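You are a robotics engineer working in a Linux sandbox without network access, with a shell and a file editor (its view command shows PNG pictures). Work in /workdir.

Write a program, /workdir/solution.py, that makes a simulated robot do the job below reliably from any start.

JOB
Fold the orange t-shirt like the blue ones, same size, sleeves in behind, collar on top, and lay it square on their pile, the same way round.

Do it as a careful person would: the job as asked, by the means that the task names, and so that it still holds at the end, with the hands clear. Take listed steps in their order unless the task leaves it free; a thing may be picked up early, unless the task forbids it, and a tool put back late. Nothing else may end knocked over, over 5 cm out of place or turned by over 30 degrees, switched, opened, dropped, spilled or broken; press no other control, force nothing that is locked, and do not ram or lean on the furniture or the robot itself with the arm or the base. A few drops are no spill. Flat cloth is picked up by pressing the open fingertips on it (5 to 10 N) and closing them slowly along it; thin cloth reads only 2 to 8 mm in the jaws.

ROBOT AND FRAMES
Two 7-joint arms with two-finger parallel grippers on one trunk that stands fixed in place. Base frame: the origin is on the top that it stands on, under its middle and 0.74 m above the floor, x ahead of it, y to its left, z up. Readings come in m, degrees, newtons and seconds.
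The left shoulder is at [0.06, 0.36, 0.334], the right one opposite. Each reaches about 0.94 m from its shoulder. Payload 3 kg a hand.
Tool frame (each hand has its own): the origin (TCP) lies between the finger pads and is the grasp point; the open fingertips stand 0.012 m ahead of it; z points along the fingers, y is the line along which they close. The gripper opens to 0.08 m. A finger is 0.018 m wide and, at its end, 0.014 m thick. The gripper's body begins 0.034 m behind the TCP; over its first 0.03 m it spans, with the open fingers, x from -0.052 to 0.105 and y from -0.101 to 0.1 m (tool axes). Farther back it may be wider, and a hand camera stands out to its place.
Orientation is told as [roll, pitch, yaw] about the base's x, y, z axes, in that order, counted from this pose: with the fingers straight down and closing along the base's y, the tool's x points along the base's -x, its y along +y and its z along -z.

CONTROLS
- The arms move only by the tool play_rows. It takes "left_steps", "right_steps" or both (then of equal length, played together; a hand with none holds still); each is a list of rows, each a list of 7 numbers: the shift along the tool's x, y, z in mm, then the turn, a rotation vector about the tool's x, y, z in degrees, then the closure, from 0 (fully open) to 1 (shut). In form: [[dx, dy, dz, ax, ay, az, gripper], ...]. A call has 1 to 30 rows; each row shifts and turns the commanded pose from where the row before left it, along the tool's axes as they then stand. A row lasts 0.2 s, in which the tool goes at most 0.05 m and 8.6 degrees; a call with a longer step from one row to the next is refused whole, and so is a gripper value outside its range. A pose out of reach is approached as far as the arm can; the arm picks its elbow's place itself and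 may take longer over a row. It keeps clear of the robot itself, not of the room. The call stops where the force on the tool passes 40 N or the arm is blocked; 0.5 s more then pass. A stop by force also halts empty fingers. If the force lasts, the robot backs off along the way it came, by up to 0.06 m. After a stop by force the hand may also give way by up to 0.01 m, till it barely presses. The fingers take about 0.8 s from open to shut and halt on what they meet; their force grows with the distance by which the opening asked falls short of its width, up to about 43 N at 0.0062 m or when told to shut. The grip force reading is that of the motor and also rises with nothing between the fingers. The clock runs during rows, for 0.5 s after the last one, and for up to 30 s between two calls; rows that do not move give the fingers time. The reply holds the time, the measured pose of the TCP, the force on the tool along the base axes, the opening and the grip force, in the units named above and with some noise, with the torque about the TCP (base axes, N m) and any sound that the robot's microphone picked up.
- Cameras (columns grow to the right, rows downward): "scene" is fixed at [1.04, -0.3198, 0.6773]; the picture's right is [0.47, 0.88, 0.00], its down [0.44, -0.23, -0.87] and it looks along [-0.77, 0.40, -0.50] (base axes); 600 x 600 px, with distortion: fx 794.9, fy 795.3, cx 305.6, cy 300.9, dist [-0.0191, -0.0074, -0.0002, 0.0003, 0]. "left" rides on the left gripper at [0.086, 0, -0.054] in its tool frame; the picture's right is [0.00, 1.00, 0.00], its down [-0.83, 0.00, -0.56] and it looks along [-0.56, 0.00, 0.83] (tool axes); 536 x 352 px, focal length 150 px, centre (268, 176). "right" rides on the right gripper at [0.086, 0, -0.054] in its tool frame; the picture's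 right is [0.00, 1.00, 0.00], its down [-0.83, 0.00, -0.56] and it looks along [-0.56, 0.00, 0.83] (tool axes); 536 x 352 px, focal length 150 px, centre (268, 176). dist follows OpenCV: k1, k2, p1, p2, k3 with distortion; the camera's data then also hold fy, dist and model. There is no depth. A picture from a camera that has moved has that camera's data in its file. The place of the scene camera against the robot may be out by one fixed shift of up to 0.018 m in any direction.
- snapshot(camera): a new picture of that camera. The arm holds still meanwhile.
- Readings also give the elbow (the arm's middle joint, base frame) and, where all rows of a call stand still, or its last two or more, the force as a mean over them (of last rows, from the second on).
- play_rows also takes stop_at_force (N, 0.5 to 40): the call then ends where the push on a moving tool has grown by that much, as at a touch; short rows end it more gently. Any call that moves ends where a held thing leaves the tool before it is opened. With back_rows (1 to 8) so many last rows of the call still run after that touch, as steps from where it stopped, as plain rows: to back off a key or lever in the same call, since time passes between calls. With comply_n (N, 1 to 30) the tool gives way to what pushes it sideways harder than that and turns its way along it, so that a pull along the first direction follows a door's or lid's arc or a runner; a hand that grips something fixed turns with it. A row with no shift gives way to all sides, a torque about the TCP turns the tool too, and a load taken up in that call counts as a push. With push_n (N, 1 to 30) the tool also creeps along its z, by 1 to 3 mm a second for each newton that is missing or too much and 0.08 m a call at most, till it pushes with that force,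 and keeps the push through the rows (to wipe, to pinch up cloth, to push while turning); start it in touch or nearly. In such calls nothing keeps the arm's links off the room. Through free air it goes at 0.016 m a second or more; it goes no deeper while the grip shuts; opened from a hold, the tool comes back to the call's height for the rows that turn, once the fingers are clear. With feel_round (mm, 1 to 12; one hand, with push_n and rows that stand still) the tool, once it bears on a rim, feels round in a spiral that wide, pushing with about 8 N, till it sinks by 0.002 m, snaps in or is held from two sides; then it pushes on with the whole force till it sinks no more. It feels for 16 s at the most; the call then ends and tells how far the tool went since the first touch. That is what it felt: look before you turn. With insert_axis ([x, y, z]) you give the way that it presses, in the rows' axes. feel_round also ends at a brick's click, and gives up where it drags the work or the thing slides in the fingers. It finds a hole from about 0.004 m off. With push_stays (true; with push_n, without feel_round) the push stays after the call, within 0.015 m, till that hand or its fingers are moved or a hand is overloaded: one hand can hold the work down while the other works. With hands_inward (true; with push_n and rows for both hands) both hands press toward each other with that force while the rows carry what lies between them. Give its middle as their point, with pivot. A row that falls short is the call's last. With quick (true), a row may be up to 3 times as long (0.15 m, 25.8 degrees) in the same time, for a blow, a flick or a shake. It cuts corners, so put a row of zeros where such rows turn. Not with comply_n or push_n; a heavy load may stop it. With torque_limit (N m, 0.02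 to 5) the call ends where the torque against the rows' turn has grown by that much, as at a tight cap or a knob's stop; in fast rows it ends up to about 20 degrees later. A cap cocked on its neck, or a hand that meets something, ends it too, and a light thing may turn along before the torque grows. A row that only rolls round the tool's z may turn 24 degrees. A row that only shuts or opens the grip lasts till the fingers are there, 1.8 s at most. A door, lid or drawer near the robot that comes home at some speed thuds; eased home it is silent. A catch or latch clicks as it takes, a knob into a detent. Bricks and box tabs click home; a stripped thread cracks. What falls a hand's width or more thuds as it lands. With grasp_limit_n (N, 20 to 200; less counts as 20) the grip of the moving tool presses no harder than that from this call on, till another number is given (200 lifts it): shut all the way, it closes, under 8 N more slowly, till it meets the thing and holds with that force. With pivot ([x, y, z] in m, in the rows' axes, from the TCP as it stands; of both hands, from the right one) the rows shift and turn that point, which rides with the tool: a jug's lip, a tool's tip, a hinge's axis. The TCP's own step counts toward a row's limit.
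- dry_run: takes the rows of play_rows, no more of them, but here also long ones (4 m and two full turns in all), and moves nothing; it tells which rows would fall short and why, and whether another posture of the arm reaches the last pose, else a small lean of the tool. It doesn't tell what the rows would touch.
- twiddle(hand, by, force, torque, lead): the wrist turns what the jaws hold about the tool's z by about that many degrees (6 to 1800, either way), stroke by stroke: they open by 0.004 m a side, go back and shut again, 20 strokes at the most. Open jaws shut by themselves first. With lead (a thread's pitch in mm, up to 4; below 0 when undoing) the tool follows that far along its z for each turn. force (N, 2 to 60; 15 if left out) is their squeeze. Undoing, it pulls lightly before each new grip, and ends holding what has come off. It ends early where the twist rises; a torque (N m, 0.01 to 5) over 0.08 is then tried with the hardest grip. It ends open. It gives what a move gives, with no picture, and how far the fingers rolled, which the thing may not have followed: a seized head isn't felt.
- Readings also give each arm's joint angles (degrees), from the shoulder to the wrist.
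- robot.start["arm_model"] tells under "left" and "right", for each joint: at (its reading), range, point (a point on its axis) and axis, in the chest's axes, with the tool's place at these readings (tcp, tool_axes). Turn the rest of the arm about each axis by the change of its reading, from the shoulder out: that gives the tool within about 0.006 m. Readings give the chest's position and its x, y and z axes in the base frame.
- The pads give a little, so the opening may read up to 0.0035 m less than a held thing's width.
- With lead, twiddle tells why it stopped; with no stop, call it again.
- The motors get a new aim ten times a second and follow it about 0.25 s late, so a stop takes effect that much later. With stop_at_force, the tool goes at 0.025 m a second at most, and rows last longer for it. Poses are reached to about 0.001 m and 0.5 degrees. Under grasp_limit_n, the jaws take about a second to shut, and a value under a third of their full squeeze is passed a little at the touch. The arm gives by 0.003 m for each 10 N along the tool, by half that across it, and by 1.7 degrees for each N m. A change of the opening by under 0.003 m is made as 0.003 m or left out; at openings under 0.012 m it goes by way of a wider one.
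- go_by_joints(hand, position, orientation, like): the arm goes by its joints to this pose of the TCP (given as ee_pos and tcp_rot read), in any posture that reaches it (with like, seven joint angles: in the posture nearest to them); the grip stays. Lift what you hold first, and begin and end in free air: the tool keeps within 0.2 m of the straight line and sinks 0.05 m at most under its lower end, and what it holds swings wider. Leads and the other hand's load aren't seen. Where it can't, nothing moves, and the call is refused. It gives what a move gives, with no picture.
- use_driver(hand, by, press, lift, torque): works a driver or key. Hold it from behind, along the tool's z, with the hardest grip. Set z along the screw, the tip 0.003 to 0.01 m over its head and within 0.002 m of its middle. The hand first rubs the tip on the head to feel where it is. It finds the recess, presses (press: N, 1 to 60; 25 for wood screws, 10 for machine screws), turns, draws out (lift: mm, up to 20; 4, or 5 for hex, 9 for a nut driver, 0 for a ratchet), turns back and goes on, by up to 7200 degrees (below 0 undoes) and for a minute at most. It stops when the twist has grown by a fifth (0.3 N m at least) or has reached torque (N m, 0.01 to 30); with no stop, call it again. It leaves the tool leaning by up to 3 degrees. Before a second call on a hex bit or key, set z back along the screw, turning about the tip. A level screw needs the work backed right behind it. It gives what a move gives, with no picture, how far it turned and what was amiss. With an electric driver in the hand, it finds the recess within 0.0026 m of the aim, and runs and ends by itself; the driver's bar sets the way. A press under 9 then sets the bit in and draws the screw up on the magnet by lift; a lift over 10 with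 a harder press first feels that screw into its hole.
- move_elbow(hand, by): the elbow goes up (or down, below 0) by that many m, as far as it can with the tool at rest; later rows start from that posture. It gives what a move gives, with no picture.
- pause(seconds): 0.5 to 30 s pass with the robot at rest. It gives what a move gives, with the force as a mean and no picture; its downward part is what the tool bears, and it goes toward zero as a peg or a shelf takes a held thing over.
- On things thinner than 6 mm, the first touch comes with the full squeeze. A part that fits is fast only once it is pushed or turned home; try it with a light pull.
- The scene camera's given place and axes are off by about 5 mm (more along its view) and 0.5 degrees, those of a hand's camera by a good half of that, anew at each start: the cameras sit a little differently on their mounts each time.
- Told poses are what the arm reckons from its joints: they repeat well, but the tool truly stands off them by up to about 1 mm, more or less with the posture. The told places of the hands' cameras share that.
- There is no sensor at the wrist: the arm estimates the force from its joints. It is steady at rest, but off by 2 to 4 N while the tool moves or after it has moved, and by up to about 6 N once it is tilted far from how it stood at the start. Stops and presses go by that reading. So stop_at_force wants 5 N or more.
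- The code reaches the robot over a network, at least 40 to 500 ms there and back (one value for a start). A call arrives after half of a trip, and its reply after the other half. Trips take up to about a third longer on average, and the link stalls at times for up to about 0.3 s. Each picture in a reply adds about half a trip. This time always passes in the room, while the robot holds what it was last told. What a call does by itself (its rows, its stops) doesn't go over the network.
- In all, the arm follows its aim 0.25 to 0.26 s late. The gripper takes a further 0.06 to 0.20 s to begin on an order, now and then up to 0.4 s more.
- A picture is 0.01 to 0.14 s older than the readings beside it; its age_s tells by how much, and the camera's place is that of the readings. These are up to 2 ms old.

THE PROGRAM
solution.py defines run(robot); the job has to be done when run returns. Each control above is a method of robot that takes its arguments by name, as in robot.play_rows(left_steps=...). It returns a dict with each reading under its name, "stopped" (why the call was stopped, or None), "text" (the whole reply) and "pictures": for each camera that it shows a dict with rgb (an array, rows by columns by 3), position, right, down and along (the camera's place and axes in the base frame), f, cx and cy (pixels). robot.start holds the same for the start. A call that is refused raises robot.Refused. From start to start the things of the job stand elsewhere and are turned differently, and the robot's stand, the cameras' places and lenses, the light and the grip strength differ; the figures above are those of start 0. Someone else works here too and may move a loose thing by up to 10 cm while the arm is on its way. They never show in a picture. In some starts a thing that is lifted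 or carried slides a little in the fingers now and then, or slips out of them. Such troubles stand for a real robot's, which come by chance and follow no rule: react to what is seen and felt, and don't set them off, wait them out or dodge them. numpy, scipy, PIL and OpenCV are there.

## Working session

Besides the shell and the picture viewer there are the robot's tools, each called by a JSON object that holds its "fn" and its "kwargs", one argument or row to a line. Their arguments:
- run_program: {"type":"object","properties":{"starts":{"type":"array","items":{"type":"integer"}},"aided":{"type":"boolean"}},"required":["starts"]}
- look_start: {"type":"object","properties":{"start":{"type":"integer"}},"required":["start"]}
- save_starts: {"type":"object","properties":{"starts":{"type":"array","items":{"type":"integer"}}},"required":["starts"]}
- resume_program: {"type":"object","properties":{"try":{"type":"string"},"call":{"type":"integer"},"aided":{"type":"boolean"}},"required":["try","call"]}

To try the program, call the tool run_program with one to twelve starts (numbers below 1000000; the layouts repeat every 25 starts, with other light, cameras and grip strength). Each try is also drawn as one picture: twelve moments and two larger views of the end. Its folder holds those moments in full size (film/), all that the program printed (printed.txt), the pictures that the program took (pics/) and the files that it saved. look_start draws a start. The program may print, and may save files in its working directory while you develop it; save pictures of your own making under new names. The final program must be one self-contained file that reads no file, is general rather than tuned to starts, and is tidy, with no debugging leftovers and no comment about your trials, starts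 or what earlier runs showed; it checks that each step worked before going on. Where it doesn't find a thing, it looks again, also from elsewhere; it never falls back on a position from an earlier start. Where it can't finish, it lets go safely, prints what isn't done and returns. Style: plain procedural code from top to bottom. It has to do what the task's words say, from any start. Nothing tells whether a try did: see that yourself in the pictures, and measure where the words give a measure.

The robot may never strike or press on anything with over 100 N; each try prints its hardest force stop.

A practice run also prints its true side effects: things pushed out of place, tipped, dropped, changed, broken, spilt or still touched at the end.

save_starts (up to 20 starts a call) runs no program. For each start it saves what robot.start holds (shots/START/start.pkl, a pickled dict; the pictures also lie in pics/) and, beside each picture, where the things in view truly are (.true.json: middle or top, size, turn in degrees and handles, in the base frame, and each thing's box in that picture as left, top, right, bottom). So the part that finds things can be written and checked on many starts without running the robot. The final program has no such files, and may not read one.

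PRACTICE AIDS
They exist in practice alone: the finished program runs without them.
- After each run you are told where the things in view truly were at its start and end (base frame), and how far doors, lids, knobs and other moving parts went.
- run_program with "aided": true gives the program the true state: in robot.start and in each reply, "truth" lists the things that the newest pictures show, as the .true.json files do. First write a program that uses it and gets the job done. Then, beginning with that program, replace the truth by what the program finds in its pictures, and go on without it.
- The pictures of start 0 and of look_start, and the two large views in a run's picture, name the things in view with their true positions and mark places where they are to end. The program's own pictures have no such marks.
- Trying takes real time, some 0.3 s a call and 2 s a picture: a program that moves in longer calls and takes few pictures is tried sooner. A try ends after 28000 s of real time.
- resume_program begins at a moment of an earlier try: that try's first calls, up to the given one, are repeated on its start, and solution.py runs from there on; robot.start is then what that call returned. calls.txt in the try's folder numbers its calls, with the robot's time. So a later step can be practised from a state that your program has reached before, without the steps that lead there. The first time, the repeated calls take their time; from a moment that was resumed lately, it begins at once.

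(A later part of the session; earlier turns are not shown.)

```bash
cd /workdir && cat > dev/mv.sh <<'E'
#!/bin/bash
sed -E 's/, \[-?[0-9.]+, -?[0-9.]+, -?[0-9.]+\], ([0-9.]+)\)/)/g; s/\.0([],])/\1/g; s/([0-9]\.[0-9]{2})[0-9]+([],])/\1\2/g; s/move t //; s/, /,/g; s/ \[\]$//; s/out of reach,approached as far as the arm can//; s/'"'"'//g' | cut -c1-${W:-250}
E
chmod +x dev/mv.sh; awk '/LAYOUT/{p=1;n=0} /back/{p=0} {n++} (p&&(n==1||n>3))||/UNW|ELB|SKIP|reach|stopped/' runs/037_start11/log.txt | dev/mv.sh
```

```text
LAYOUT 0
11.3 (l,[0.43,0.30,0.31],[-114,3,9]) (r,[0.38,0.18,0.31],[66,-2,-10]) elb 0.44/0.38 j [30,-25,-104] [33,27,-5] ap 0.175
13.8 (l,[0.31,0.36,0.30],[-114,11,17]) (r,[0.25,0.23,0.30],[66,-2,-8]) elb 0.58/0.43 j [20,-30,-109] [42,31,10] ap 0.175
ELBOW [-0.10,0.37,0.61] [-0.1,-45.5,-10.2,161.6,8.4,77,-123.4]
16.2 (l,[0.28,0.37,0.29],[-114,19,13]) (r,[0.23,0.24,0.29],[66,-1,-13]) elb 0.48/0.43 j [-1,-9,-122] [43,32,12] ap 0.175
19.9 (l,[0.28,0.37,0.29],[-114,3,9]) (r,[0.23,0.24,0.29],[66,-2,-9]) elb 0.57/0.14 j [19,-29,-108] [43,32,12] ap 0.175 [the left forearm leant on something,up to 119 N,stopped in row 1 (left hand): the arm was blocked (forearm on something outside); 
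22.9 (l,[0.28,0.37,0.29],[-114,3,9]) (r,[0.23,0.24,0.29],[66,-2,-9]) elb 0.57/0.14 j [19,-30,-107] [43,32,12] ap 0.175 [the left forearm leant on something,up to 99 N,stopped in row 1 (left hand): the arm was blocked (forearm on something outside); t
25.0 (l,[0.28,0.37,0.29],[-114,3,9]) (r,[0.23,0.24,0.29],[66,-2,-9]) elb 0.57/0.14 j [19,-30,-107] [43,32,12] ap 0.175 [the left forearm leant on something,up to 99 N,stopped in row 1 (left hand): the arm was blocked (forearm on something outside); t
27.1 (l,[0.28,0.38,0.29],[-114,3,9]) (r,[0.22,0.24,0.29],[66,-2,-9]) elb 0.57/0.14 j [20,-31,-106] [43,32,12] ap 0.175 [the left forearm leant on something,up to 249 N,stopped in row 1 (left hand): the arm was blocked (forearm on something outside); 
30.8 (l,[0.28,0.38,0.29],[-114,3,9]) (r,[0.22,0.25,0.29],[66,-2,-9]) elb 0.57/0.14 j [20,-31,-106] [44,32,12] ap 0.175 [the left forearm leant on something,up to 112 N,stopped in row 1 (left hand): the arm was blocked (forearm on something outside); 
32.9 (l,[0.28,0.38,0.29],[-114,3,9]) (r,[0.22,0.25,0.29],[66,-2,-9]) elb 0.57/0.14 j [20,-32,-105] [44,32,12] ap 0.175 [the left forearm leant on something,up to 89 N,stopped in row 1 (left hand): the arm was blocked (forearm on something outside); t
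34.7 (l,[0.28,0.38,0.29],[-114,3,9]) (r,[0.22,0.25,0.29],[66,-2,-9]) elb 0.57/0.14 j [20,-32,-105] [44,32,12] ap 0.175 [the left forearm leant on something,up to 75 N,stopped in row 1 (left hand): the arm was blocked (forearm on something outside); t
36.8 (l,[0.28,0.39,0.28],[-114,3,9]) (r,[0.22,0.25,0.29],[66,-2,-9]) elb 0.57/0.14 j [20,-32,-104] [44,32,12] ap 0.175 [the left forearm leant on something,up to 87 N,stopped in row 1 (left hand): the arm was blocked (forearm on something outside); t
38.9 (l,[0.28,0.39,0.28],[-114,3,9]) (r,[0.22,0.25,0.29],[66,-2,-9]) elb 0.57/0.14 j [21,-33,-104] [44,32,12] ap 0.175 [the left forearm leant on something,up to 91 N,stopped in row 1 (left hand): the arm was blocked (forearm on something outside); t
42.5 (l,[0.28,0.39,0.28],[-114,3,9]) (r,[0.22,0.25,0.29],[66,-2,-9]) elb 0.57/0.14 j [21,-34,-103] [44,32,12] ap 0.175 [the left forearm leant on something,up to 113 N,stopped in row 1 (left hand): the arm was blocked (forearm on something outside); 
LAYOUT 1
55.1 (l,[0.23,0.05,0.28],[-52,-3,-1]) elb 0.44/0.43 j [46,16,4] [46,0,-92] ap 0.175
60.5 (l,[0.56,0.19,0.32],[-130,5,9]) (r,[0.48,0.08,0.32],[50,-5,-9]) elb 0.20/0.20 j [45,-30,-120] [37,9,-5] ap 0.175
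63.1 (l,[0.44,0.29,0.29],[-130,7,11]) (r,[0.35,0.19,0.29],[50,-6,-12]) elb 0.42/0.34 j [39,-33,-120] [47,16,13] ap 0.175
67.5 (l,[0.60,0.16,0.07],[-130,5,9]) (r,[0.51,0.06,0.07],[50,-5,-9]) elb 0.01/0.02 j [23,-4,-128] [32,10,-5] ap 0.175
LAYOUT 4
86.2 (l,[0.61,0.27,0.31],[-163,9,17]) (r,[0.48,0.23,0.32],[17,-7,-24]) elb 0.15/0.17 j [28,-26,-170] [37,19,34] ap 0.175
88.2 (l,[0.56,0.43,0.29],[-163,10,19]) (r,[0.43,0.39,0.29],[17,-9,-34]) elb 0.20/0.22 j [17,-32,-186] [51,16,46] ap 0.175
92.2 (l,[0.63,0.23,0.07],[-163,13,11]) (r,[0.50,0.19,0.07],[17,-14,-16]) elb -0.03/0.02 j [29,-21,-176] [47,4,45] ap 0.175
LAYOUT 6
106.8 (l,[0.23,0.05,0.27],[-52,-3,-1]) elb 0.44/0.43 j [50,12,6] [37,9,-95] ap 0.175
112.3 (l,[0.57,0.30,0.32],[-141,8,13]) (r,[0.46,0.21,0.32],[39,-6,-16]) elb 0.22/0.22 j [55,-53,-145] [37,19,17] ap 0.175
114.4 (l,[0.47,0.43,0.29],[-141,5,17]) (r,[0.36,0.34,0.29],[39,-1,-24]) elb 0.44/0.30 j [43,-55,-146] [47,22,28] ap 0.175
118.3 (l,[0.60,0.27,0.07],[-141,10,11]) (r,[0.49,0.18,0.07],[39,-8,-12]) elb -0.05/0.06 j [48,-43,-168] [40,11,21] ap 0.175
UNWIND left [79.8,20.7,-95.8,119.4,22.6,64.5,-116.2] [8.7,-1.3,-18.5,120.5,-0.7,60.5,-99.3] None
LAYOUT 7
141.9 (l,[0.74,0.40,0.31],[-142,5,6]) (r,[0.63,0.32,0.32],[38,-25,-30]) elb 0.06/0.10 j [8,-19,-154] [47,6,14] ap 0.175
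144.4 (l,[0.64,0.53,0.29],[-142,5,4]) (r,[0.53,0.45,0.29],[38,-30,-47]) elb 0.16/0.19 j [4,-24,-165] [59,2,26] ap 0.197
147.8 (l,[0.76,0.37,0.07],[-142,5,4]) (r,[0.66,0.29,0.07],[38,-31,-32]) elb -0.03/0.02 j [10,-15,-154] [47,0,12] ap 0.206
LAYOUT 8
162.2 (l,[0.24,0.05,0.30],[-145,8,11]) (r,[0.32,-0.05,0.32],[35,-7,-15]) elb 0.45/0.36 j [40,20,2] [24,19,-101] ap 0.175 [left hand : row 1 (row 1: the arm would meet the other arm; short by 0.014 m and 2.0 degrees)]
166.9 (l,[0.43,0.25,0.32],[-145,8,11]) (r,[0.32,0.18,0.32],[35,-7,-15]) elb 0.43/0.36 j [48,-36,-127] [6,59,34] ap 0.175
170.1 (l,[0.34,0.38,0.29],[-145,12,17]) (r,[0.23,0.30,0.29],[35,-5,-27]) elb 0.58/0.38 j [29,-39,-138] [27,51,58] ap 0.175 [the left forearm leant on something,up to 98 N,stopped in row 5 (left hand): the arm was blocked (forearm on something outside
173.4 (l,[0.45,0.22,0.07],[-145,10,10]) (r,[0.34,0.14,0.07],[35,-9,-11]) elb 0.06/0.11 j [61,-42,-165] [30,27,64] ap 0.175
UNWIND left [52.1,-1.9,-61.7,119.7,-1.9,61.3,-98.6] [36.5,-1.4,-46.2,119.9,-1.3,61,-99.2] None
LAYOUT 12
188.8 (l,[0.24,0.05,0.28],[-52,-3,-1]) elb 0.44/0.43 j [50,11,6] [20,25,-101] ap 0.175
190.1 (l,[0.24,0.05,0.30],[-160,11,17]) (r,[0.32,-0.05,0.32],[20,-8,-26]) elb 0.45/0.24 j [49,12,6] [19,23,-102] ap 0.175 [left hand : row 1 (row 1: the arm would meet the other arm; short by 0.014 m and 2.0 degrees)]
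195.6 (l,[0.54,0.33,0.31],[-160,11,17]) (r,[0.41,0.28,0.31],[20,-8,-26]) elb 0.31/0.24 j [72,-72,-160] [25,40,52] ap 0.175
197.8 (l,[0.48,0.48,0.29],[-160,9,19]) (r,[0.35,0.44,0.29],[20,-3,-38]) elb 0.43/0.28 j [55,-72,-170] [44,36,57] ap 0.175
201.7 (l,[0.55,0.29,0.07],[-160,14,11]) (r,[0.42,0.24,0.07],[20,-15,-15]) elb 0.23/0.08 j [132,-129,-139] [44,15,69] ap 0.175
UNWIND left [108,1.3,-118.4,119.7,1.5,61.2,-101.3] [80.8,-0.1,-90.9,119,0.1,62,-100.3] None
LAYOUT 15
220.1 (l,[0.28,0.10,0.28],[-52,-3,-1]) elb 0.40/0.43 j [164,-121,-52] [25,20,-99] ap 0.175 [left hand : row 11 (row 11: the arm would meet the other arm; short by 0.022 m and 2.0 degrees)]
226.7 (l,[0.43,0.28,0.31],[-108,2,6]) (r,[0.43,0.13,0.31],[72,-12,-20]) elb 0.24/0.24 j [141,-136,-109] [164,-92,-6] ap 0.177 [right hand : row 12 (row 12: joint 1 at its end (1 is at the shoulder); short by 0.008 m and 0.0 degrees)]
227.5 (l,[0.45,0.30,0.31],[-108,2,6]) (r,[0.43,0.13,0.31],[72,-12,-20]) elb 0.21/0.24 j [134,-134,-114] [164,-92,-6] ap 0.177 [right hand : row 1 (row 1: joint 1 at its end (1 is at the shoulder); short by 0.031 m and 2.0 degrees)]
228.4 (l,[0.47,0.32,0.32],[-108,2,6]) (r,[0.43,0.13,0.31],[72,-12,-20]) elb 0.20/0.24 j [131,-133,-118] [164,-92,-6] ap 0.177 [right hand : row 1 (row 1: joint 1 at its end (1 is at the shoulder); short by 0.039 m and 3.0 degrees)]
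229.4 (l,[0.49,0.35,0.32],[-108,2,6]) (r,[0.43,0.13,0.31],[72,-12,-20]) elb 0.20/0.24 j [128,-133,-121] [164,-92,-6] ap 0.177 [right hand : row 1 (row 1: joint 1 at its end (1 is at the shoulder); short by 0.043 m and 3.0 degrees)]
230.2 (l,[0.50,0.36,0.32],[-108,2,6]) (r,[0.43,0.13,0.32],[72,-12,-20]) elb 0.20/0.24 j [125,-132,-123] [164,-93,-5] ap 0.177 [right hand : row 1 (row 1: joint 1 at its end (1 is at the shoulder); short by 0.037 m and 4.0 degrees)]
231.3 (l,[0.51,0.39,0.31],[-108,-0,14]) (r,[0.43,0.13,0.32],[72,3,-16]) elb 0.20/0.31 j [124,-133,-124] [164,-93,-5] ap 0.175 [right hand : row 1 (row 1: joint 1 at its end (1 is at the shoulder); short by 0.045 m and 4.0 degrees)]
232.1 (l,[0.51,0.40,0.31],[-108,-0,14]) (r,[0.43,0.13,0.32],[72,3,-16]) elb 0.20/0.31 j [122,-134,-127] [164,-93,-5] ap 0.175 [right hand : row 1 (row 1: joint 1 at its end (1 is at the shoulder); short by 0.045 m and 4.0 degrees)]
233.0 (l,[0.51,0.42,0.31],[-108,-0,14]) (r,[0.43,0.13,0.32],[72,3,-16]) elb 0.21/0.31 j [121,-135,-130] [164,-93,-5] ap 0.175 [right hand : row 1 (row 1: joint 1 at its end (1 is at the shoulder); short by 0.038 m and 3.0 degrees)]
233.8 (l,[0.50,0.43,0.31],[-108,-0,14]) (r,[0.43,0.13,0.32],[72,3,-16]) elb 0.21/0.31 j [121,-136,-133] [164,-93,-5] ap 0.175 [right hand : row 1 (row 1: joint 1 at its end (1 is at the shoulder); short by 0.04 m and 3.0 degrees)]
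234.7 (l,[0.49,0.45,0.30],[-108,-0,14]) (r,[0.43,0.13,0.32],[72,3,-16]) elb 0.21/0.31 j [122,-139,-136] [164,-93,-5] ap 0.175 [right hand : row 1 (row 1: joint 1 at its end (1 is at the shoulder); short by 0.042 m and 3.0 degrees)]
235.9 (l,[0.48,0.46,0.30],[-108,2,6]) (r,[0.43,0.13,0.32],[72,-15,-23]) elb 0.21/0.12 j [122,-141,-140] [164,-93,-5] ap 0.189 [right hand : row 1 (row 1: joint 1 at its end (1 is at the shoulder); short by 0.043 m and 3.0 degrees)]
236.8 (l,[0.47,0.46,0.29],[-108,2,6]) (r,[0.43,0.13,0.32],[72,-15,-23]) elb 0.21/0.12 j [121,-141,-141] [164,-93,-5] ap 0.189 [right hand : row 1 (row 1: joint 1 at its end (1 is at the shoulder); short by 0.043 m and 3.0 degrees)]
237.7 (l,[0.47,0.47,0.27],[-108,2,6]) (r,[0.43,0.13,0.32],[72,-15,-23]) elb 0.22/0.12 j [120,-140,-142] [164,-93,-5] ap 0.189 [right hand : row 1 (row 1: joint 1 at its end (1 is at the shoulder); short by 0.043 m and 3.0 degrees)]
238.5 (l,[0.47,0.47,0.26],[-108,2,6]) (r,[0.43,0.13,0.32],[72,-15,-23]) elb 0.22/0.12 j [119,-139,-142] [164,-93,-5] ap 0.189 [right hand : row 1 (row 1: joint 1 at its end (1 is at the shoulder); short by 0.044 m and 3.0 degrees)]
239.3 (l,[0.48,0.48,0.24],[-108,2,6]) (r,[0.43,0.13,0.32],[72,-15,-23]) elb 0.22/0.12 j [118,-138,-142] [164,-92,-5] ap 0.189 [right hand : row 1 (row 1: joint 1 at its end (1 is at the shoulder); short by 0.038 m and 2.0 degrees)]
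240.2 (l,[0.49,0.47,0.23],[-108,2,6]) (r,[0.43,0.14,0.31],[72,-15,-23]) elb 0.23/0.12 j [117,-136,-140] [164,-93,-5] ap 0.189 [right hand : row 1 (row 1: joint 1 at its end (1 is at the shoulder); short by 0.04 m and 2.0 degrees)]
241.1 (l,[0.50,0.47,0.21],[-108,2,6]) (r,[0.43,0.13,0.31],[72,-15,-23]) elb 0.24/0.12 j [116,-135,-138] [164,-92,-5] ap 0.189 [right hand : row 1 (row 1: joint 1 at its end (1 is at the shoulder); short by 0.042 m and 2.0 degrees)]
241.9 (l,[0.51,0.47,0.20],[-108,2,6]) (r,[0.43,0.14,0.31],[72,-15,-23]) elb 0.25/0.12 j [116,-133,-134] [164,-92,-4] ap 0.189 [right hand : row 1 (row 1: joint 1 at its end (1 is at the shoulder); short by 0.044 m and 3.0 degrees)]
242.9 (l,[0.52,0.47,0.18],[-108,2,6]) (r,[0.43,0.14,0.31],[72,-15,-23]) elb 0.26/0.12 j [117,-133,-129] [164,-92,-4] ap 0.189 [right hand : row 1 (row 1: joint 1 at its end (1 is at the shoulder); short by 0.041 m and 3.0 degrees)]
243.8 (l,[0.54,0.47,0.17],[-108,2,6]) (r,[0.43,0.14,0.31],[72,-15,-23]) elb 0.26/0.12 j [122,-137,-126] [164,-92,-4] ap 0.189 [right hand : row 1 (row 1: joint 1 at its end (1 is at the shoulder); short by 0.041 m and 3.0 degrees)]
UNWIND right [79.4,-78.3,-58.6,144.7,-57.4,96.7,-40.5] [28.4,-35.7,-26.5,150,-16.5,63.3,-76.3] None
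UNWIND left [118.5,1.4,-128.8,119.8,1.2,61.3,-101] [130.4,1.1,-140.6,119.7,0.9,61.3,-100.9] None
LAYOUT 16
267.3 (l,[0.50,0.26,0.31],[-99,1,7]) (r,[0.50,0.11,0.32],[81,-2,-9]) elb 0.12/0.19 j [117,-115,-106] [164,-92,-21] ap 0.175 [right hand : row 13 (row 13: joint 1 at its end (1 is at the shoulder); short by 0.017 m and 2.0 degrees)]
268.2 (l,[0.54,0.28,0.31],[-99,1,7]) (r,[0.50,0.11,0.32],[81,-2,-9]) elb 0.11/0.19 j [108,-109,-110] [164,-92,-20] ap 0.175 [right hand : row 1 (row 1: joint 1 at its end (1 is at the shoulder); short by 0.045 m and 5.0 degrees)]
269.2 (l,[0.56,0.30,0.31],[-99,1,7]) (r,[0.50,0.11,0.32],[81,-2,-9]) elb 0.10/0.19 j [102,-105,-112] [164,-92,-21] ap 0.175 [right hand : row 1 (row 1: joint 1 at its end (1 is at the shoulder); short by 0.035 m and 4.0 degrees)]
270.1 (l,[0.57,0.31,0.31],[-99,0,8]) (r,[0.50,0.11,0.32],[81,-0,-8]) elb 0.10/0.34 j [98,-102,-116] [164,-92,-21] ap 0.175 [right hand : row 1 (row 1: joint 1 at its end (1 is at the shoulder); short by 0.041 m and 6.0 degrees)]
271.0 (l,[0.57,0.33,0.31],[-99,0,8]) (r,[0.50,0.11,0.32],[81,-0,-8]) elb 0.11/0.34 j [98,-103,-118] [164,-92,-21] ap 0.175 [right hand : row 1 (row 1: joint 1 at its end (1 is at the shoulder); short by 0.039 m and 6.0 degrees)]
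271.8 (l,[0.55,0.34,0.31],[-99,0,8]) (r,[0.50,0.11,0.32],[81,-0,-8]) elb 0.12/0.34 j [102,-108,-122] [164,-92,-21] ap 0.175 [right hand : row 1 (row 1: joint 1 at its end (1 is at the shoulder); short by 0.039 m and 6.0 degrees)]
272.7 (l,[0.53,0.35,0.30],[-99,0,8]) (r,[0.50,0.11,0.32],[81,-0,-8]) elb 0.12/0.34 j [106,-113,-125] [164,-92,-21] ap 0.175 [right hand : row 1 (row 1: joint 1 at its end (1 is at the shoulder); short by 0.042 m and 6.0 degrees)]
273.6 (l,[0.51,0.35,0.30],[-99,0,8]) (r,[0.50,0.11,0.32],[81,-0,-8]) elb 0.12/0.34 j [109,-116,-128] [164,-92,-20] ap 0.175 [right hand : row 1 (row 1: joint 1 at its end (1 is at the shoulder); short by 0.036 m and 4.0 degrees)]
274.6 (l,[0.50,0.36,0.29],[-99,1,6]) (r,[0.50,0.11,0.32],[81,-5,-10]) elb 0.12/0.06 j [110,-118,-129] [164,-92,-20] ap 0.175 [right hand : row 1 (row 1: joint 1 at its end (1 is at the shoulder); short by 0.037 m and 4.0 degrees)]
275.5 (l,[0.49,0.36,0.28],[-99,1,6]) (r,[0.50,0.11,0.32],[81,-5,-10]) elb 0.13/0.06 j [110,-117,-130] [164,-92,-20] ap 0.175 [right hand : row 1 (row 1: joint 1 at its end (1 is at the shoulder); short by 0.038 m and 4.0 degrees)]
276.3 (l,[0.50,0.36,0.26],[-99,1,6]) (r,[0.50,0.11,0.32],[81,-5,-10]) elb 0.12/0.06 j [109,-114,-131] [164,-92,-20] ap 0.175 [right hand : row 1 (row 1: joint 1 at its end (1 is at the shoulder); short by 0.04 m and 4.0 degrees)]
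277.2 (l,[0.50,0.36,0.24],[-99,1,6]) (r,[0.50,0.11,0.31],[81,-5,-10]) elb 0.12/0.06 j [105,-110,-130] [164,-92,-20] ap 0.175 [right hand : row 1 (row 1: joint 1 at its end (1 is at the shoulder); short by 0.042 m and 4.0 degrees)]
278.0 (l,[0.51,0.36,0.22],[-99,1,6]) (r,[0.50,0.11,0.31],[81,-5,-10]) elb 0.12/0.06 j [101,-104,-130] [164,-92,-19] ap 0.175 [right hand : row 1 (row 1: joint 1 at its end (1 is at the shoulder); short by 0.037 m and 3.0 degrees)]
278.9 (l,[0.53,0.36,0.21],[-99,1,6]) (r,[0.51,0.11,0.31],[81,-5,-10]) elb 0.12/0.06 j [93,-96,-128] [164,-93,-19] ap 0.175 [right hand : row 1 (row 1: joint 1 at its end (1 is at the shoulder); short by 0.041 m and 3.0 degrees)]
279.7 (l,[0.54,0.35,0.19],[-99,1,6]) (r,[0.51,0.11,0.31],[81,-5,-10]) elb 0.10/0.06 j [84,-85,-127] [164,-92,-18] ap 0.175 [right hand : row 1 (row 1: joint 1 at its end (1 is at the shoulder); short by 0.038 m and 2.0 degrees)]
280.7 (l,[0.55,0.35,0.18],[-99,1,6]) (r,[0.51,0.11,0.31],[81,-5,-10]) elb 0.08/0.06 j [73,-75,-129] [164,-92,-18] ap 0.175 [right hand : row 1 (row 1: joint 1 at its end (1 is at the shoulder); short by 0.042 m and 2.0 degrees)]
281.6 (l,[0.57,0.35,0.16],[-99,1,6]) (r,[0.51,0.11,0.31],[81,-5,-10]) elb 0.05/0.06 j [67,-68,-131] [164,-91,-18] ap 0.175 [right hand : row 1 (row 1: joint 1 at its end (1 is at the shoulder); short by 0.039 m and 2.0 degrees)]
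282.6 (l,[0.58,0.35,0.15],[-99,1,6]) (r,[0.51,0.11,0.31],[81,-5,-10]) elb 0.02/0.06 j [62,-64,-132] [164,-92,-18] ap 0.175 [right hand : row 1 (row 1: joint 1 at its end (1 is at the shoulder); short by 0.041 m and 2.0 degrees)]
UNWIND right [81,-78.9,-58.3,143.9,-57.6,98.7,-39.3] [30,-35.7,-27.1,149.3,-17.2,64.3,-74.8] None
UNWIND left [79.2,23,-96,119.3,25.2,65.3,-118.3] [-7.4,-1.2,-2.6,120.3,-0.1,60.9,-99.9] None
LAYOUT 17
305.4 (l,[0.61,0.38,0.32],[-164,12,21]) (r,[0.48,0.35,0.31],[16,-7,-30]) elb 0.17/0.19 j [9,-19,-182] [62,-5,30] ap 0.175
308.1 (l,[0.56,0.54,0.29],[-164,1,-7]) (r,[0.43,0.50,0.29],[16,-27,-58]) elb 0.25/0.24 j [6,-24,-178] [69,-10,51] ap 0.177 [right hand : row 8 (row 8: the arm is stretched; short by 0.005 m and 1.0 degrees)]
309.3 (l,[0.56,0.54,0.28],[-164,15,13]) (r,[0.43,0.50,0.28],[16,-17,-20]) elb 0.23/0.07 j [5,-24,-182] [69,-10,51] ap 0.175 [right hand : row 1 (row 1: the arm is stretched; short by 0.009 m and 3.0 degrees)]
312.3 (l,[0.62,0.34,0.07],[-164,15,13]) (r,[0.49,0.30,0.07],[16,-17,-20]) elb 0.03/0.07 j [9,-11,-181] [66,-11,38] ap 0.175
```

```bash
cd /workdir; ls; ls src dev; wc -l src/*.py; cat src/build.sh; cat src/p0_head.py
```

```text
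__pycache__
dev
my
pics
runs
shots
solution.py
src
start0
dev:
brief.sh
close.py
col.py
e1.py
e10.py
e11.py
e12.py
e13.py
e14.py
e15.py
e16.py
e17.py
e18.py
e19.py
e2.py
e20.py
e21.py
e22.py
e3.py
e4.py
e5.py
e6.py
e7.py
e8.py
e9.py
ed.py
fr.py
ik.py
layouts.py
lib0.py
lib1.py
mk.py
mv.sh
place.py
sheet.py
show.py
viz.py

src:
_exp.py
build.sh
p0_head.py
p1_see.py
p2_move.py
p3_spread.py
p4_fold.py
p9_run.py
t_fit.py
t_see.py
x1.py
x2.py
   39 src/_exp.py
   77 src/p0_head.py
  206 src/p1_see.py
  378 src/p2_move.py
  137 src/p3_spread.py
  175 src/p4_fold.py
   29 src/p9_run.py
   10 src/t_fit.py
   14 src/t_see.py
   20 src/x1.py
   17 src/x2.py
 1102 total
#!/bin/bash
cd /workdir/src; cat p0_head.py p1_see.py p2_move.py p3_spread.py $(ls p4*.py p5*.py 2>/dev/null) ${1:-p9_run.py} > ../solution.py; python3 -m py_compile ../solution.py && wc -l ../solution.py
"""Spread the orange t-shirt, fold it like the blue ones and lay it on their pile.

Lengths are in metres, angles in degrees. A heading is a direction on the table, counted from the
base's x axis. A place on the shirt is (a, b): a from the hem toward the collar, b to the right.
"""
import itertools
import pickle  # DEBUG

import cv2
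import numpy as np
from scipy import ndimage, optimize
from scipy.spatial.transform import Rotation

HANDS = ("left", "right")
SHOULDER = {"left": np.array([0.06, 0.36, 0.334]), "right": np.array([0.06, -0.36, 0.334])}
DOWN = np.diag([-1.0, 1.0, -1.0])
PILE_TOP = 0.042
APART, FOREARM = 0.172, 0.02

# The underside of a hand in its tool frame, without the fingers: the body and the camera.
UNDERSIDE = np.array([(x, y, -0.034) for x in (-0.05, 0, 0.035) for y in np.linspace(-0.1, 0.1, 7)]
                     + [(x, y, -0.034) for x in (0.07, 0.107) for y in (-0.03, 0.03)])

# Half the outline of the flat shirt, without its sleeve.
HALF_WIDTH, LENGTH = 0.158, 0.43
BODY = np.array([(0, 0), (0, HALF_WIDTH), (0.25, HALF_WIDTH), (0.39, 0.13), (LENGTH, 0.047), (0.415, 0)])

# Pictures are redrawn as maps of the table with square cells.
CELL = 0.002
CORNER = np.array([-0.1, -0.4])
GRID = np.stack(np.meshgrid(np.arange(-0.1, 0.95, CELL), np.arange(-0.4, 0.75, CELL), indexing="ij"), -1)

world = {}              # the robot, its last reply, the commanded poses, the table and the pile


def log(*words):  # DEBUG
    with open("log.txt", "a") as f:  # DEBUG
        print(*[np.round(w, 3).tolist() if isinstance(w, (np.ndarray, float)) else {k[0]: np.round(v, 3).tolist() for k, v in w.items()} if isinstance(w, dict) and "name" not in w else w for w in words], file=f)  # DEBUG
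# DEBUG
# DEBUG
# ---------------------------------------------------------------- plane geometry

def unit(angle):
    return np.array([np.cos(np.radians(angle)), np.sin(np.radians(angle))])


def heading(vector):
    return float(np.degrees(np.arctan2(vector[1], vector[0])))


def wrap(angle, near=0.0):
    return (angle - near + 180) % 360 - 180 + near


def place(frame, ab):
    """Base coordinates of points (a, b) in a frame (x, y, heading)."""
    ab = np.asarray(ab, float)
    return np.asarray(frame[:2]) + ab[..., :1] * unit(frame[2]) + ab[..., 1:] * unit(frame[2] - 90)


def local(frame, xy):
    """The reverse of place."""
    d = np.asarray(xy, float) - frame[:2]
    return np.stack([d @ unit(frame[2]), d @ unit(frame[2] - 90)], -1)


def along_path(points, spacing=0.005):
    points = np.asarray(points, float)
    run = np.r_[0, np.cumsum(np.linalg.norm(np.diff(points, axis=0), axis=1))]
    steps = np.arange(0, run[-1], spacing)
    return np.stack([np.interp(steps, run, points[:, k]) for k in (0, 1)], -1)


def mirrored(half):
    return np.vstack([half, half[::-1] * [1, -1]])
```

```bash
cd /workdir; cat src/p1_see.py
```

```text
# ---------------------------------------------------------------- pictures as maps

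def sample(image, xy):
    cells = (np.asarray(xy, float) - CORNER) / CELL
    return ndimage.map_coordinates(image, np.moveaxis(cells, -1, 0), output=float, order=1, mode="nearest")


def depth_in(mask):
    """Distance to the mask's border: positive inside it, negative outside."""
    inside, outside = (cv2.distanceTransform(m.astype(np.uint8), cv2.DIST_L2, 5) for m in (mask, ~mask))
    return CELL * np.where(mask, inside - 0.5, 0.5 - outside)


def outline(mask):
    contours = cv2.findContours(mask.astype(np.uint8), cv2.RETR_EXTERNAL, cv2.CHAIN_APPROX_NONE)[0]
    return CORNER + CELL * max(contours, key=cv2.contourArea)[:, 0, ::-1]


def area(mask):
    return mask.sum() * CELL ** 2


def largest(mask):
    labels, count = ndimage.label(ndimage.binary_opening(mask, iterations=1))
    if not count:
        return np.zeros_like(mask)
    return ndimage.binary_fill_holes(labels == 1 + np.argmax(np.bincount(labels.ravel())[1:]))


def redraw(picture, height):
    """A hand camera's picture as a map of a surface at this height, and where that map is good."""
    rays = np.dstack([GRID, np.broadcast_to(height, GRID.shape[:2])]) - picture["position"]
    ahead = np.maximum(rays @ picture["along"], 1e-3)
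    column = picture["cx"] + picture["f"] * (rays @ picture["right"]) / ahead
    row = picture["cy"] + picture["f"] * (rays @ picture["down"]) / ahead
    rgb = cv2.remap(np.float32(picture["rgb"]), np.float32(column), np.float32(row), cv2.INTER_LINEAR)
    aside, low = np.abs(column - picture["cx"]) / picture["f"], (row - picture["cy"]) / picture["f"]
    clear_of_fingers = (low < 0.26) | ((aside < 4.1 * picture["opening"]) & (low < 0.78))
    seen = clear_of_fingers & (row > 1) & (column > 1) & (column < picture["rgb"].shape[1] - 2)
    return cv2.GaussianBlur(rgb, (0, 0), 0.7), seen


def excess(rgb, first, second):
    return (rgb[..., first] - rgb[..., second]) / (rgb[..., first] + rgb[..., second] + 1)


def is_orange(rgb):
    return (excess(rgb, 0, 1) > 0.14) & (excess(rgb, 0, 2) > 0.3)


def is_blue(rgb):
    return (excess(rgb, 2, 0) > 0.16) & (excess(rgb, 2, 1) > 0.04)


def box(mask, near):
    """The frame at the middle of the mask's rectangle, headed nearest to near; its length and width."""
    middle, sides, turn = cv2.minAreaRect(np.float32(outline(mask) * 1000))
    quarters = round((near - turn) / 90)
    length, width = np.roll(sides, quarters) / 1000 + CELL
    return np.array([middle[0] / 1000, middle[1] / 1000, turn + 90 * quarters]), length, width


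# ---------------------------------------------------------------- finding things

def find_table(picture):
    """The frame on the table's front edge that is nearest to the robot, headed across the table."""
    rgb, seen = redraw(picture, 0.0)
    grey = rgb.sum(-1)
    grain = cv2.GaussianBlur(np.abs(grey - cv2.GaussianBlur(grey, (0, 0), 4)), (0, 0), 2) / (grey + 1)
    green = excess(rgb, 1, 0)
    ground = seen & ~ndimage.binary_dilation(is_orange(rgb) | is_blue(rgb), iterations=10)
    along, across = np.arange(-0.3, 0.6, 0.01), np.arange(0.004, 0.03, 0.004)

    def contrast(edge):
        frame = np.r_[edge[0] * unit(edge[1]), edge[1] + 180]
        inner, outer = (place(frame, np.stack(np.meshgrid(side * across, along), -1)) for side in (1, -1))
        good = (sample(ground, inner) > 0.9) & (sample(ground, outer) > 0.9)
        step = sample(green, inner) - sample(green, outer) + sample(grain, outer) - sample(grain, inner)
        return np.sum(np.clip(step, -0.08, 0.08) * good) / good.size

    rough = max(itertools.product(np.arange(0.25, 0.55, 0.02), range(-70, -19, 5)), key=contrast)
    fine = max(itertools.product(rough[0] + np.arange(-0.02, 0.021, 0.003), rough[1] + np.arange(-4, 4.1)), key=contrast)
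    if contrast(fine) < 0.015:
        return None
    return np.r_[fine[0] * unit(fine[1]), fine[1] + 180]


def find_pile(picture):
    """The pile's frame, headed toward its collar, with its length and width; None if not seen whole."""
    rgb, seen = redraw(picture, PILE_TOP - 0.004)
    mask = largest(is_blue(rgb) & seen)
    if area(mask) < 0.02 or (ndimage.binary_dilation(mask, iterations=2) & ~seen).any():
        return None
    frame, length, width = box(mask, 0)
    if width > length:
        frame, length, width = box(mask, frame[2] + 90)
    rim = local(frame, outline(mask))
    shade = np.log(rgb.sum(-1) + 1)
    lines = np.abs(cv2.GaussianBlur(shade, (0, 0), 1) - cv2.GaussianBlur(shade, (0, 0), 3))
    inner = (depth_in(mask) > 0.016)
    ab = local(frame, GRID)
    signs = []
    for end in (1, -1):
        reach = [(end * rim[np.abs(np.abs(rim[:, 1]) - b) < 0.008, 0]).max() for b in (0, width / 4)]
        collar = inner & (end * ab[..., 0] > length / 2 - 0.075) & (np.abs(ab[..., 1]) < width / 3)
        signs.append((reach[1] - reach[0]) / 0.006 + np.log(lines[collar].mean()) / 0.4)
        log("pile end", reach[1] - reach[0], lines[collar].mean() * 100)  # DEBUG
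    if signs[1] > signs[0]:
        frame[2] += 180
    return {"frame": frame, "length": length + 0.008, "width": width + 0.003}


def off_pile(xy):
    """Distance from the pile's outline: positive outside it, negative on top of it."""
    pile = world["pile"]
    beyond = np.abs(local(pile["frame"], xy)) - [pile["length"] / 2, pile["width"] / 2]
    return np.linalg.norm(np.maximum(beyond, 0), axis=-1) + np.minimum(beyond.max(-1), 0)


def surface(xy):
    """Height of what a cloth lies on: the table, or the pile with the slope that cloth takes round it."""
    return PILE_TOP * np.clip(1 - off_pile(xy) / 0.03, 0, 1)


def find_shirt(picture, thickness):
    """The shirt's mask and the middle of its white print, if that shows; None if no shirt is seen."""
    rgb, seen = redraw(picture, surface(GRID) + thickness)
    orange = is_orange(rgb) & seen & (GRID[..., 0] > -0.04)
    mask = largest(ndimage.binary_closing(orange, iterations=2))
    if area(mask) < 0.008:
        return None
    pale = (rgb[..., 2] > 0.62 * rgb[..., 0]) & (rgb[..., 0] > 0.8 * np.median(rgb[mask & orange, 0]))
    white = pale & (depth_in(mask) > 0.008)
    return {"mask": mask, "print": GRID[white].mean(0) if area(white) > 0.0003 else None, "seen": seen,
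            "whole": not (ndimage.binary_dilation(mask, iterations=2) & ~seen).any()}


def fit_flat(mask, turns=range(15, 375, 30), sides=(1, -1)):
    """The frame of the flat shirt that fits the mask best, and the share of its outline that agrees.

    Only the given sides of the shirt are taken to lie open.
    """
    depth = depth_in(mask)
    half = np.vstack([along_path([BODY[0], BODY[1], (0.2, HALF_WIDTH)]), along_path(BODY[3:])])
    edges = np.vstack([(half if side in sides else half[half[:, 1] < 0.06]) * [1, side] for side in (1, -1)])
    armholes = np.vstack([along_path(BODY[2:4]) * [1, side] for side in sides])

    def misfit(x):
        return np.r_[sample(depth, place(x[:3], edges * x[3:])),
                     np.minimum(sample(depth, place(x[:3], armholes * x[3:])), 0), 0.2 * (x[3:] - 1)]

    middle = GRID[mask].mean(0)
    bounds = ([-2, -2, -720, 0.9, 0.9], [2, 2, 720, 1.03, 1.03])
    starts = [np.r_[place(np.r_[middle, turn], (-0.21, -0.04 * sum(sides))), turn, 0.97, 0.98] for turn in turns]
    fits = [optimize.least_squares(misfit, start, bounds=bounds, loss="soft_l1", f_scale=0.004,
                                   x_scale=[1, 1, 300, 3, 3], max_nfev=25) for start in starts]
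    best = min(fits, key=lambda fit: fit.cost)
    log("flat fit", best.x, float(np.mean(np.abs(best.fun[:len(edges)]) < 0.012)), best.cost * 1000)  # DEBUG
    return np.r_[best.x[:2], best.x[2] % 360], np.mean(np.abs(best.fun[:len(edges)]) < 0.012)


def corners(mask):
    hull = cv2.convexHull(np.float32(outline(mask) * 1000))
    return cv2.approxPolyDP(hull, 8, True)[:, 0].astype(float) / 1000


def hem_score(shirt, first, second):
    """How much the edge between two corners looks like the hem: straight, with the body behind it."""
    width = np.linalg.norm(second - first)
    marks = [] if shirt["print"] is None else [np.linalg.norm(shirt["print"] - c) for c in (first, second)]
    if not 0.22 < width < 0.35 or min(marks, default=1) < 0.21:
        return 0.0
    ab = np.stack(np.meshgrid(np.arange(-0.05, 0.18, 0.005), np.arange(-0.23, 0.23, 0.005)), -1)
    model = (ab[..., 0] > 0) & (np.abs(ab[..., 1]) < width / 2)
    best = 0.0
    for side, skew in itertools.product((90, -90), (-0.5, -0.25, 0, 0.25, 0.5)):
        frame = np.r_[(first + second) / 2, heading(second - first) + side]
        cloth = sample(shirt["mask"], place(frame, ab + ab[..., :1] * [0, skew])) > 0.5
        best = max(best, (cloth & model).sum() / (cloth | model).sum())
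    return best


def pinch_spot(mask, corner, other, inset):
    """Where to close on a corner: a little toward the other one, on the cloth's edge or amid a narrow tip."""
    frame = np.r_[place(np.r_[corner, heading(other - corner)], (inset, 0)), heading(other - corner) + 90]
    low, high = np.nan_to_num(span(mask, frame, 0, -0.045, 0.046))
    shift = (low + high) / 2
    if high > 0.044 and low > -0.03:
        shift = low + inset / 5
    if low < -0.044 and high < 0.03:
        shift = high - inset / 5
    return place(frame, (shift, 0))


def span(mask, frame, b, low, high):
    """From where to where the cloth reaches along the line b of a frame, between a = low and a = high."""
    a = np.arange(low, high, 0.001)
    cloth = a[sample(mask, place(frame, np.c_[a, np.full_like(a, b)])) > 0.5]
    return (cloth[0], cloth[-1]) if len(cloth) else (np.nan, np.nan)


def side_at(mask, frame, a, side):
    """How far the cloth reaches out to this side (1 right, -1 left) of a frame at the place a."""
    return span(mask, np.r_[place(frame, (a, 0)), frame[2] - 90 * side], 0, -0.05, 0.3)[1]
```

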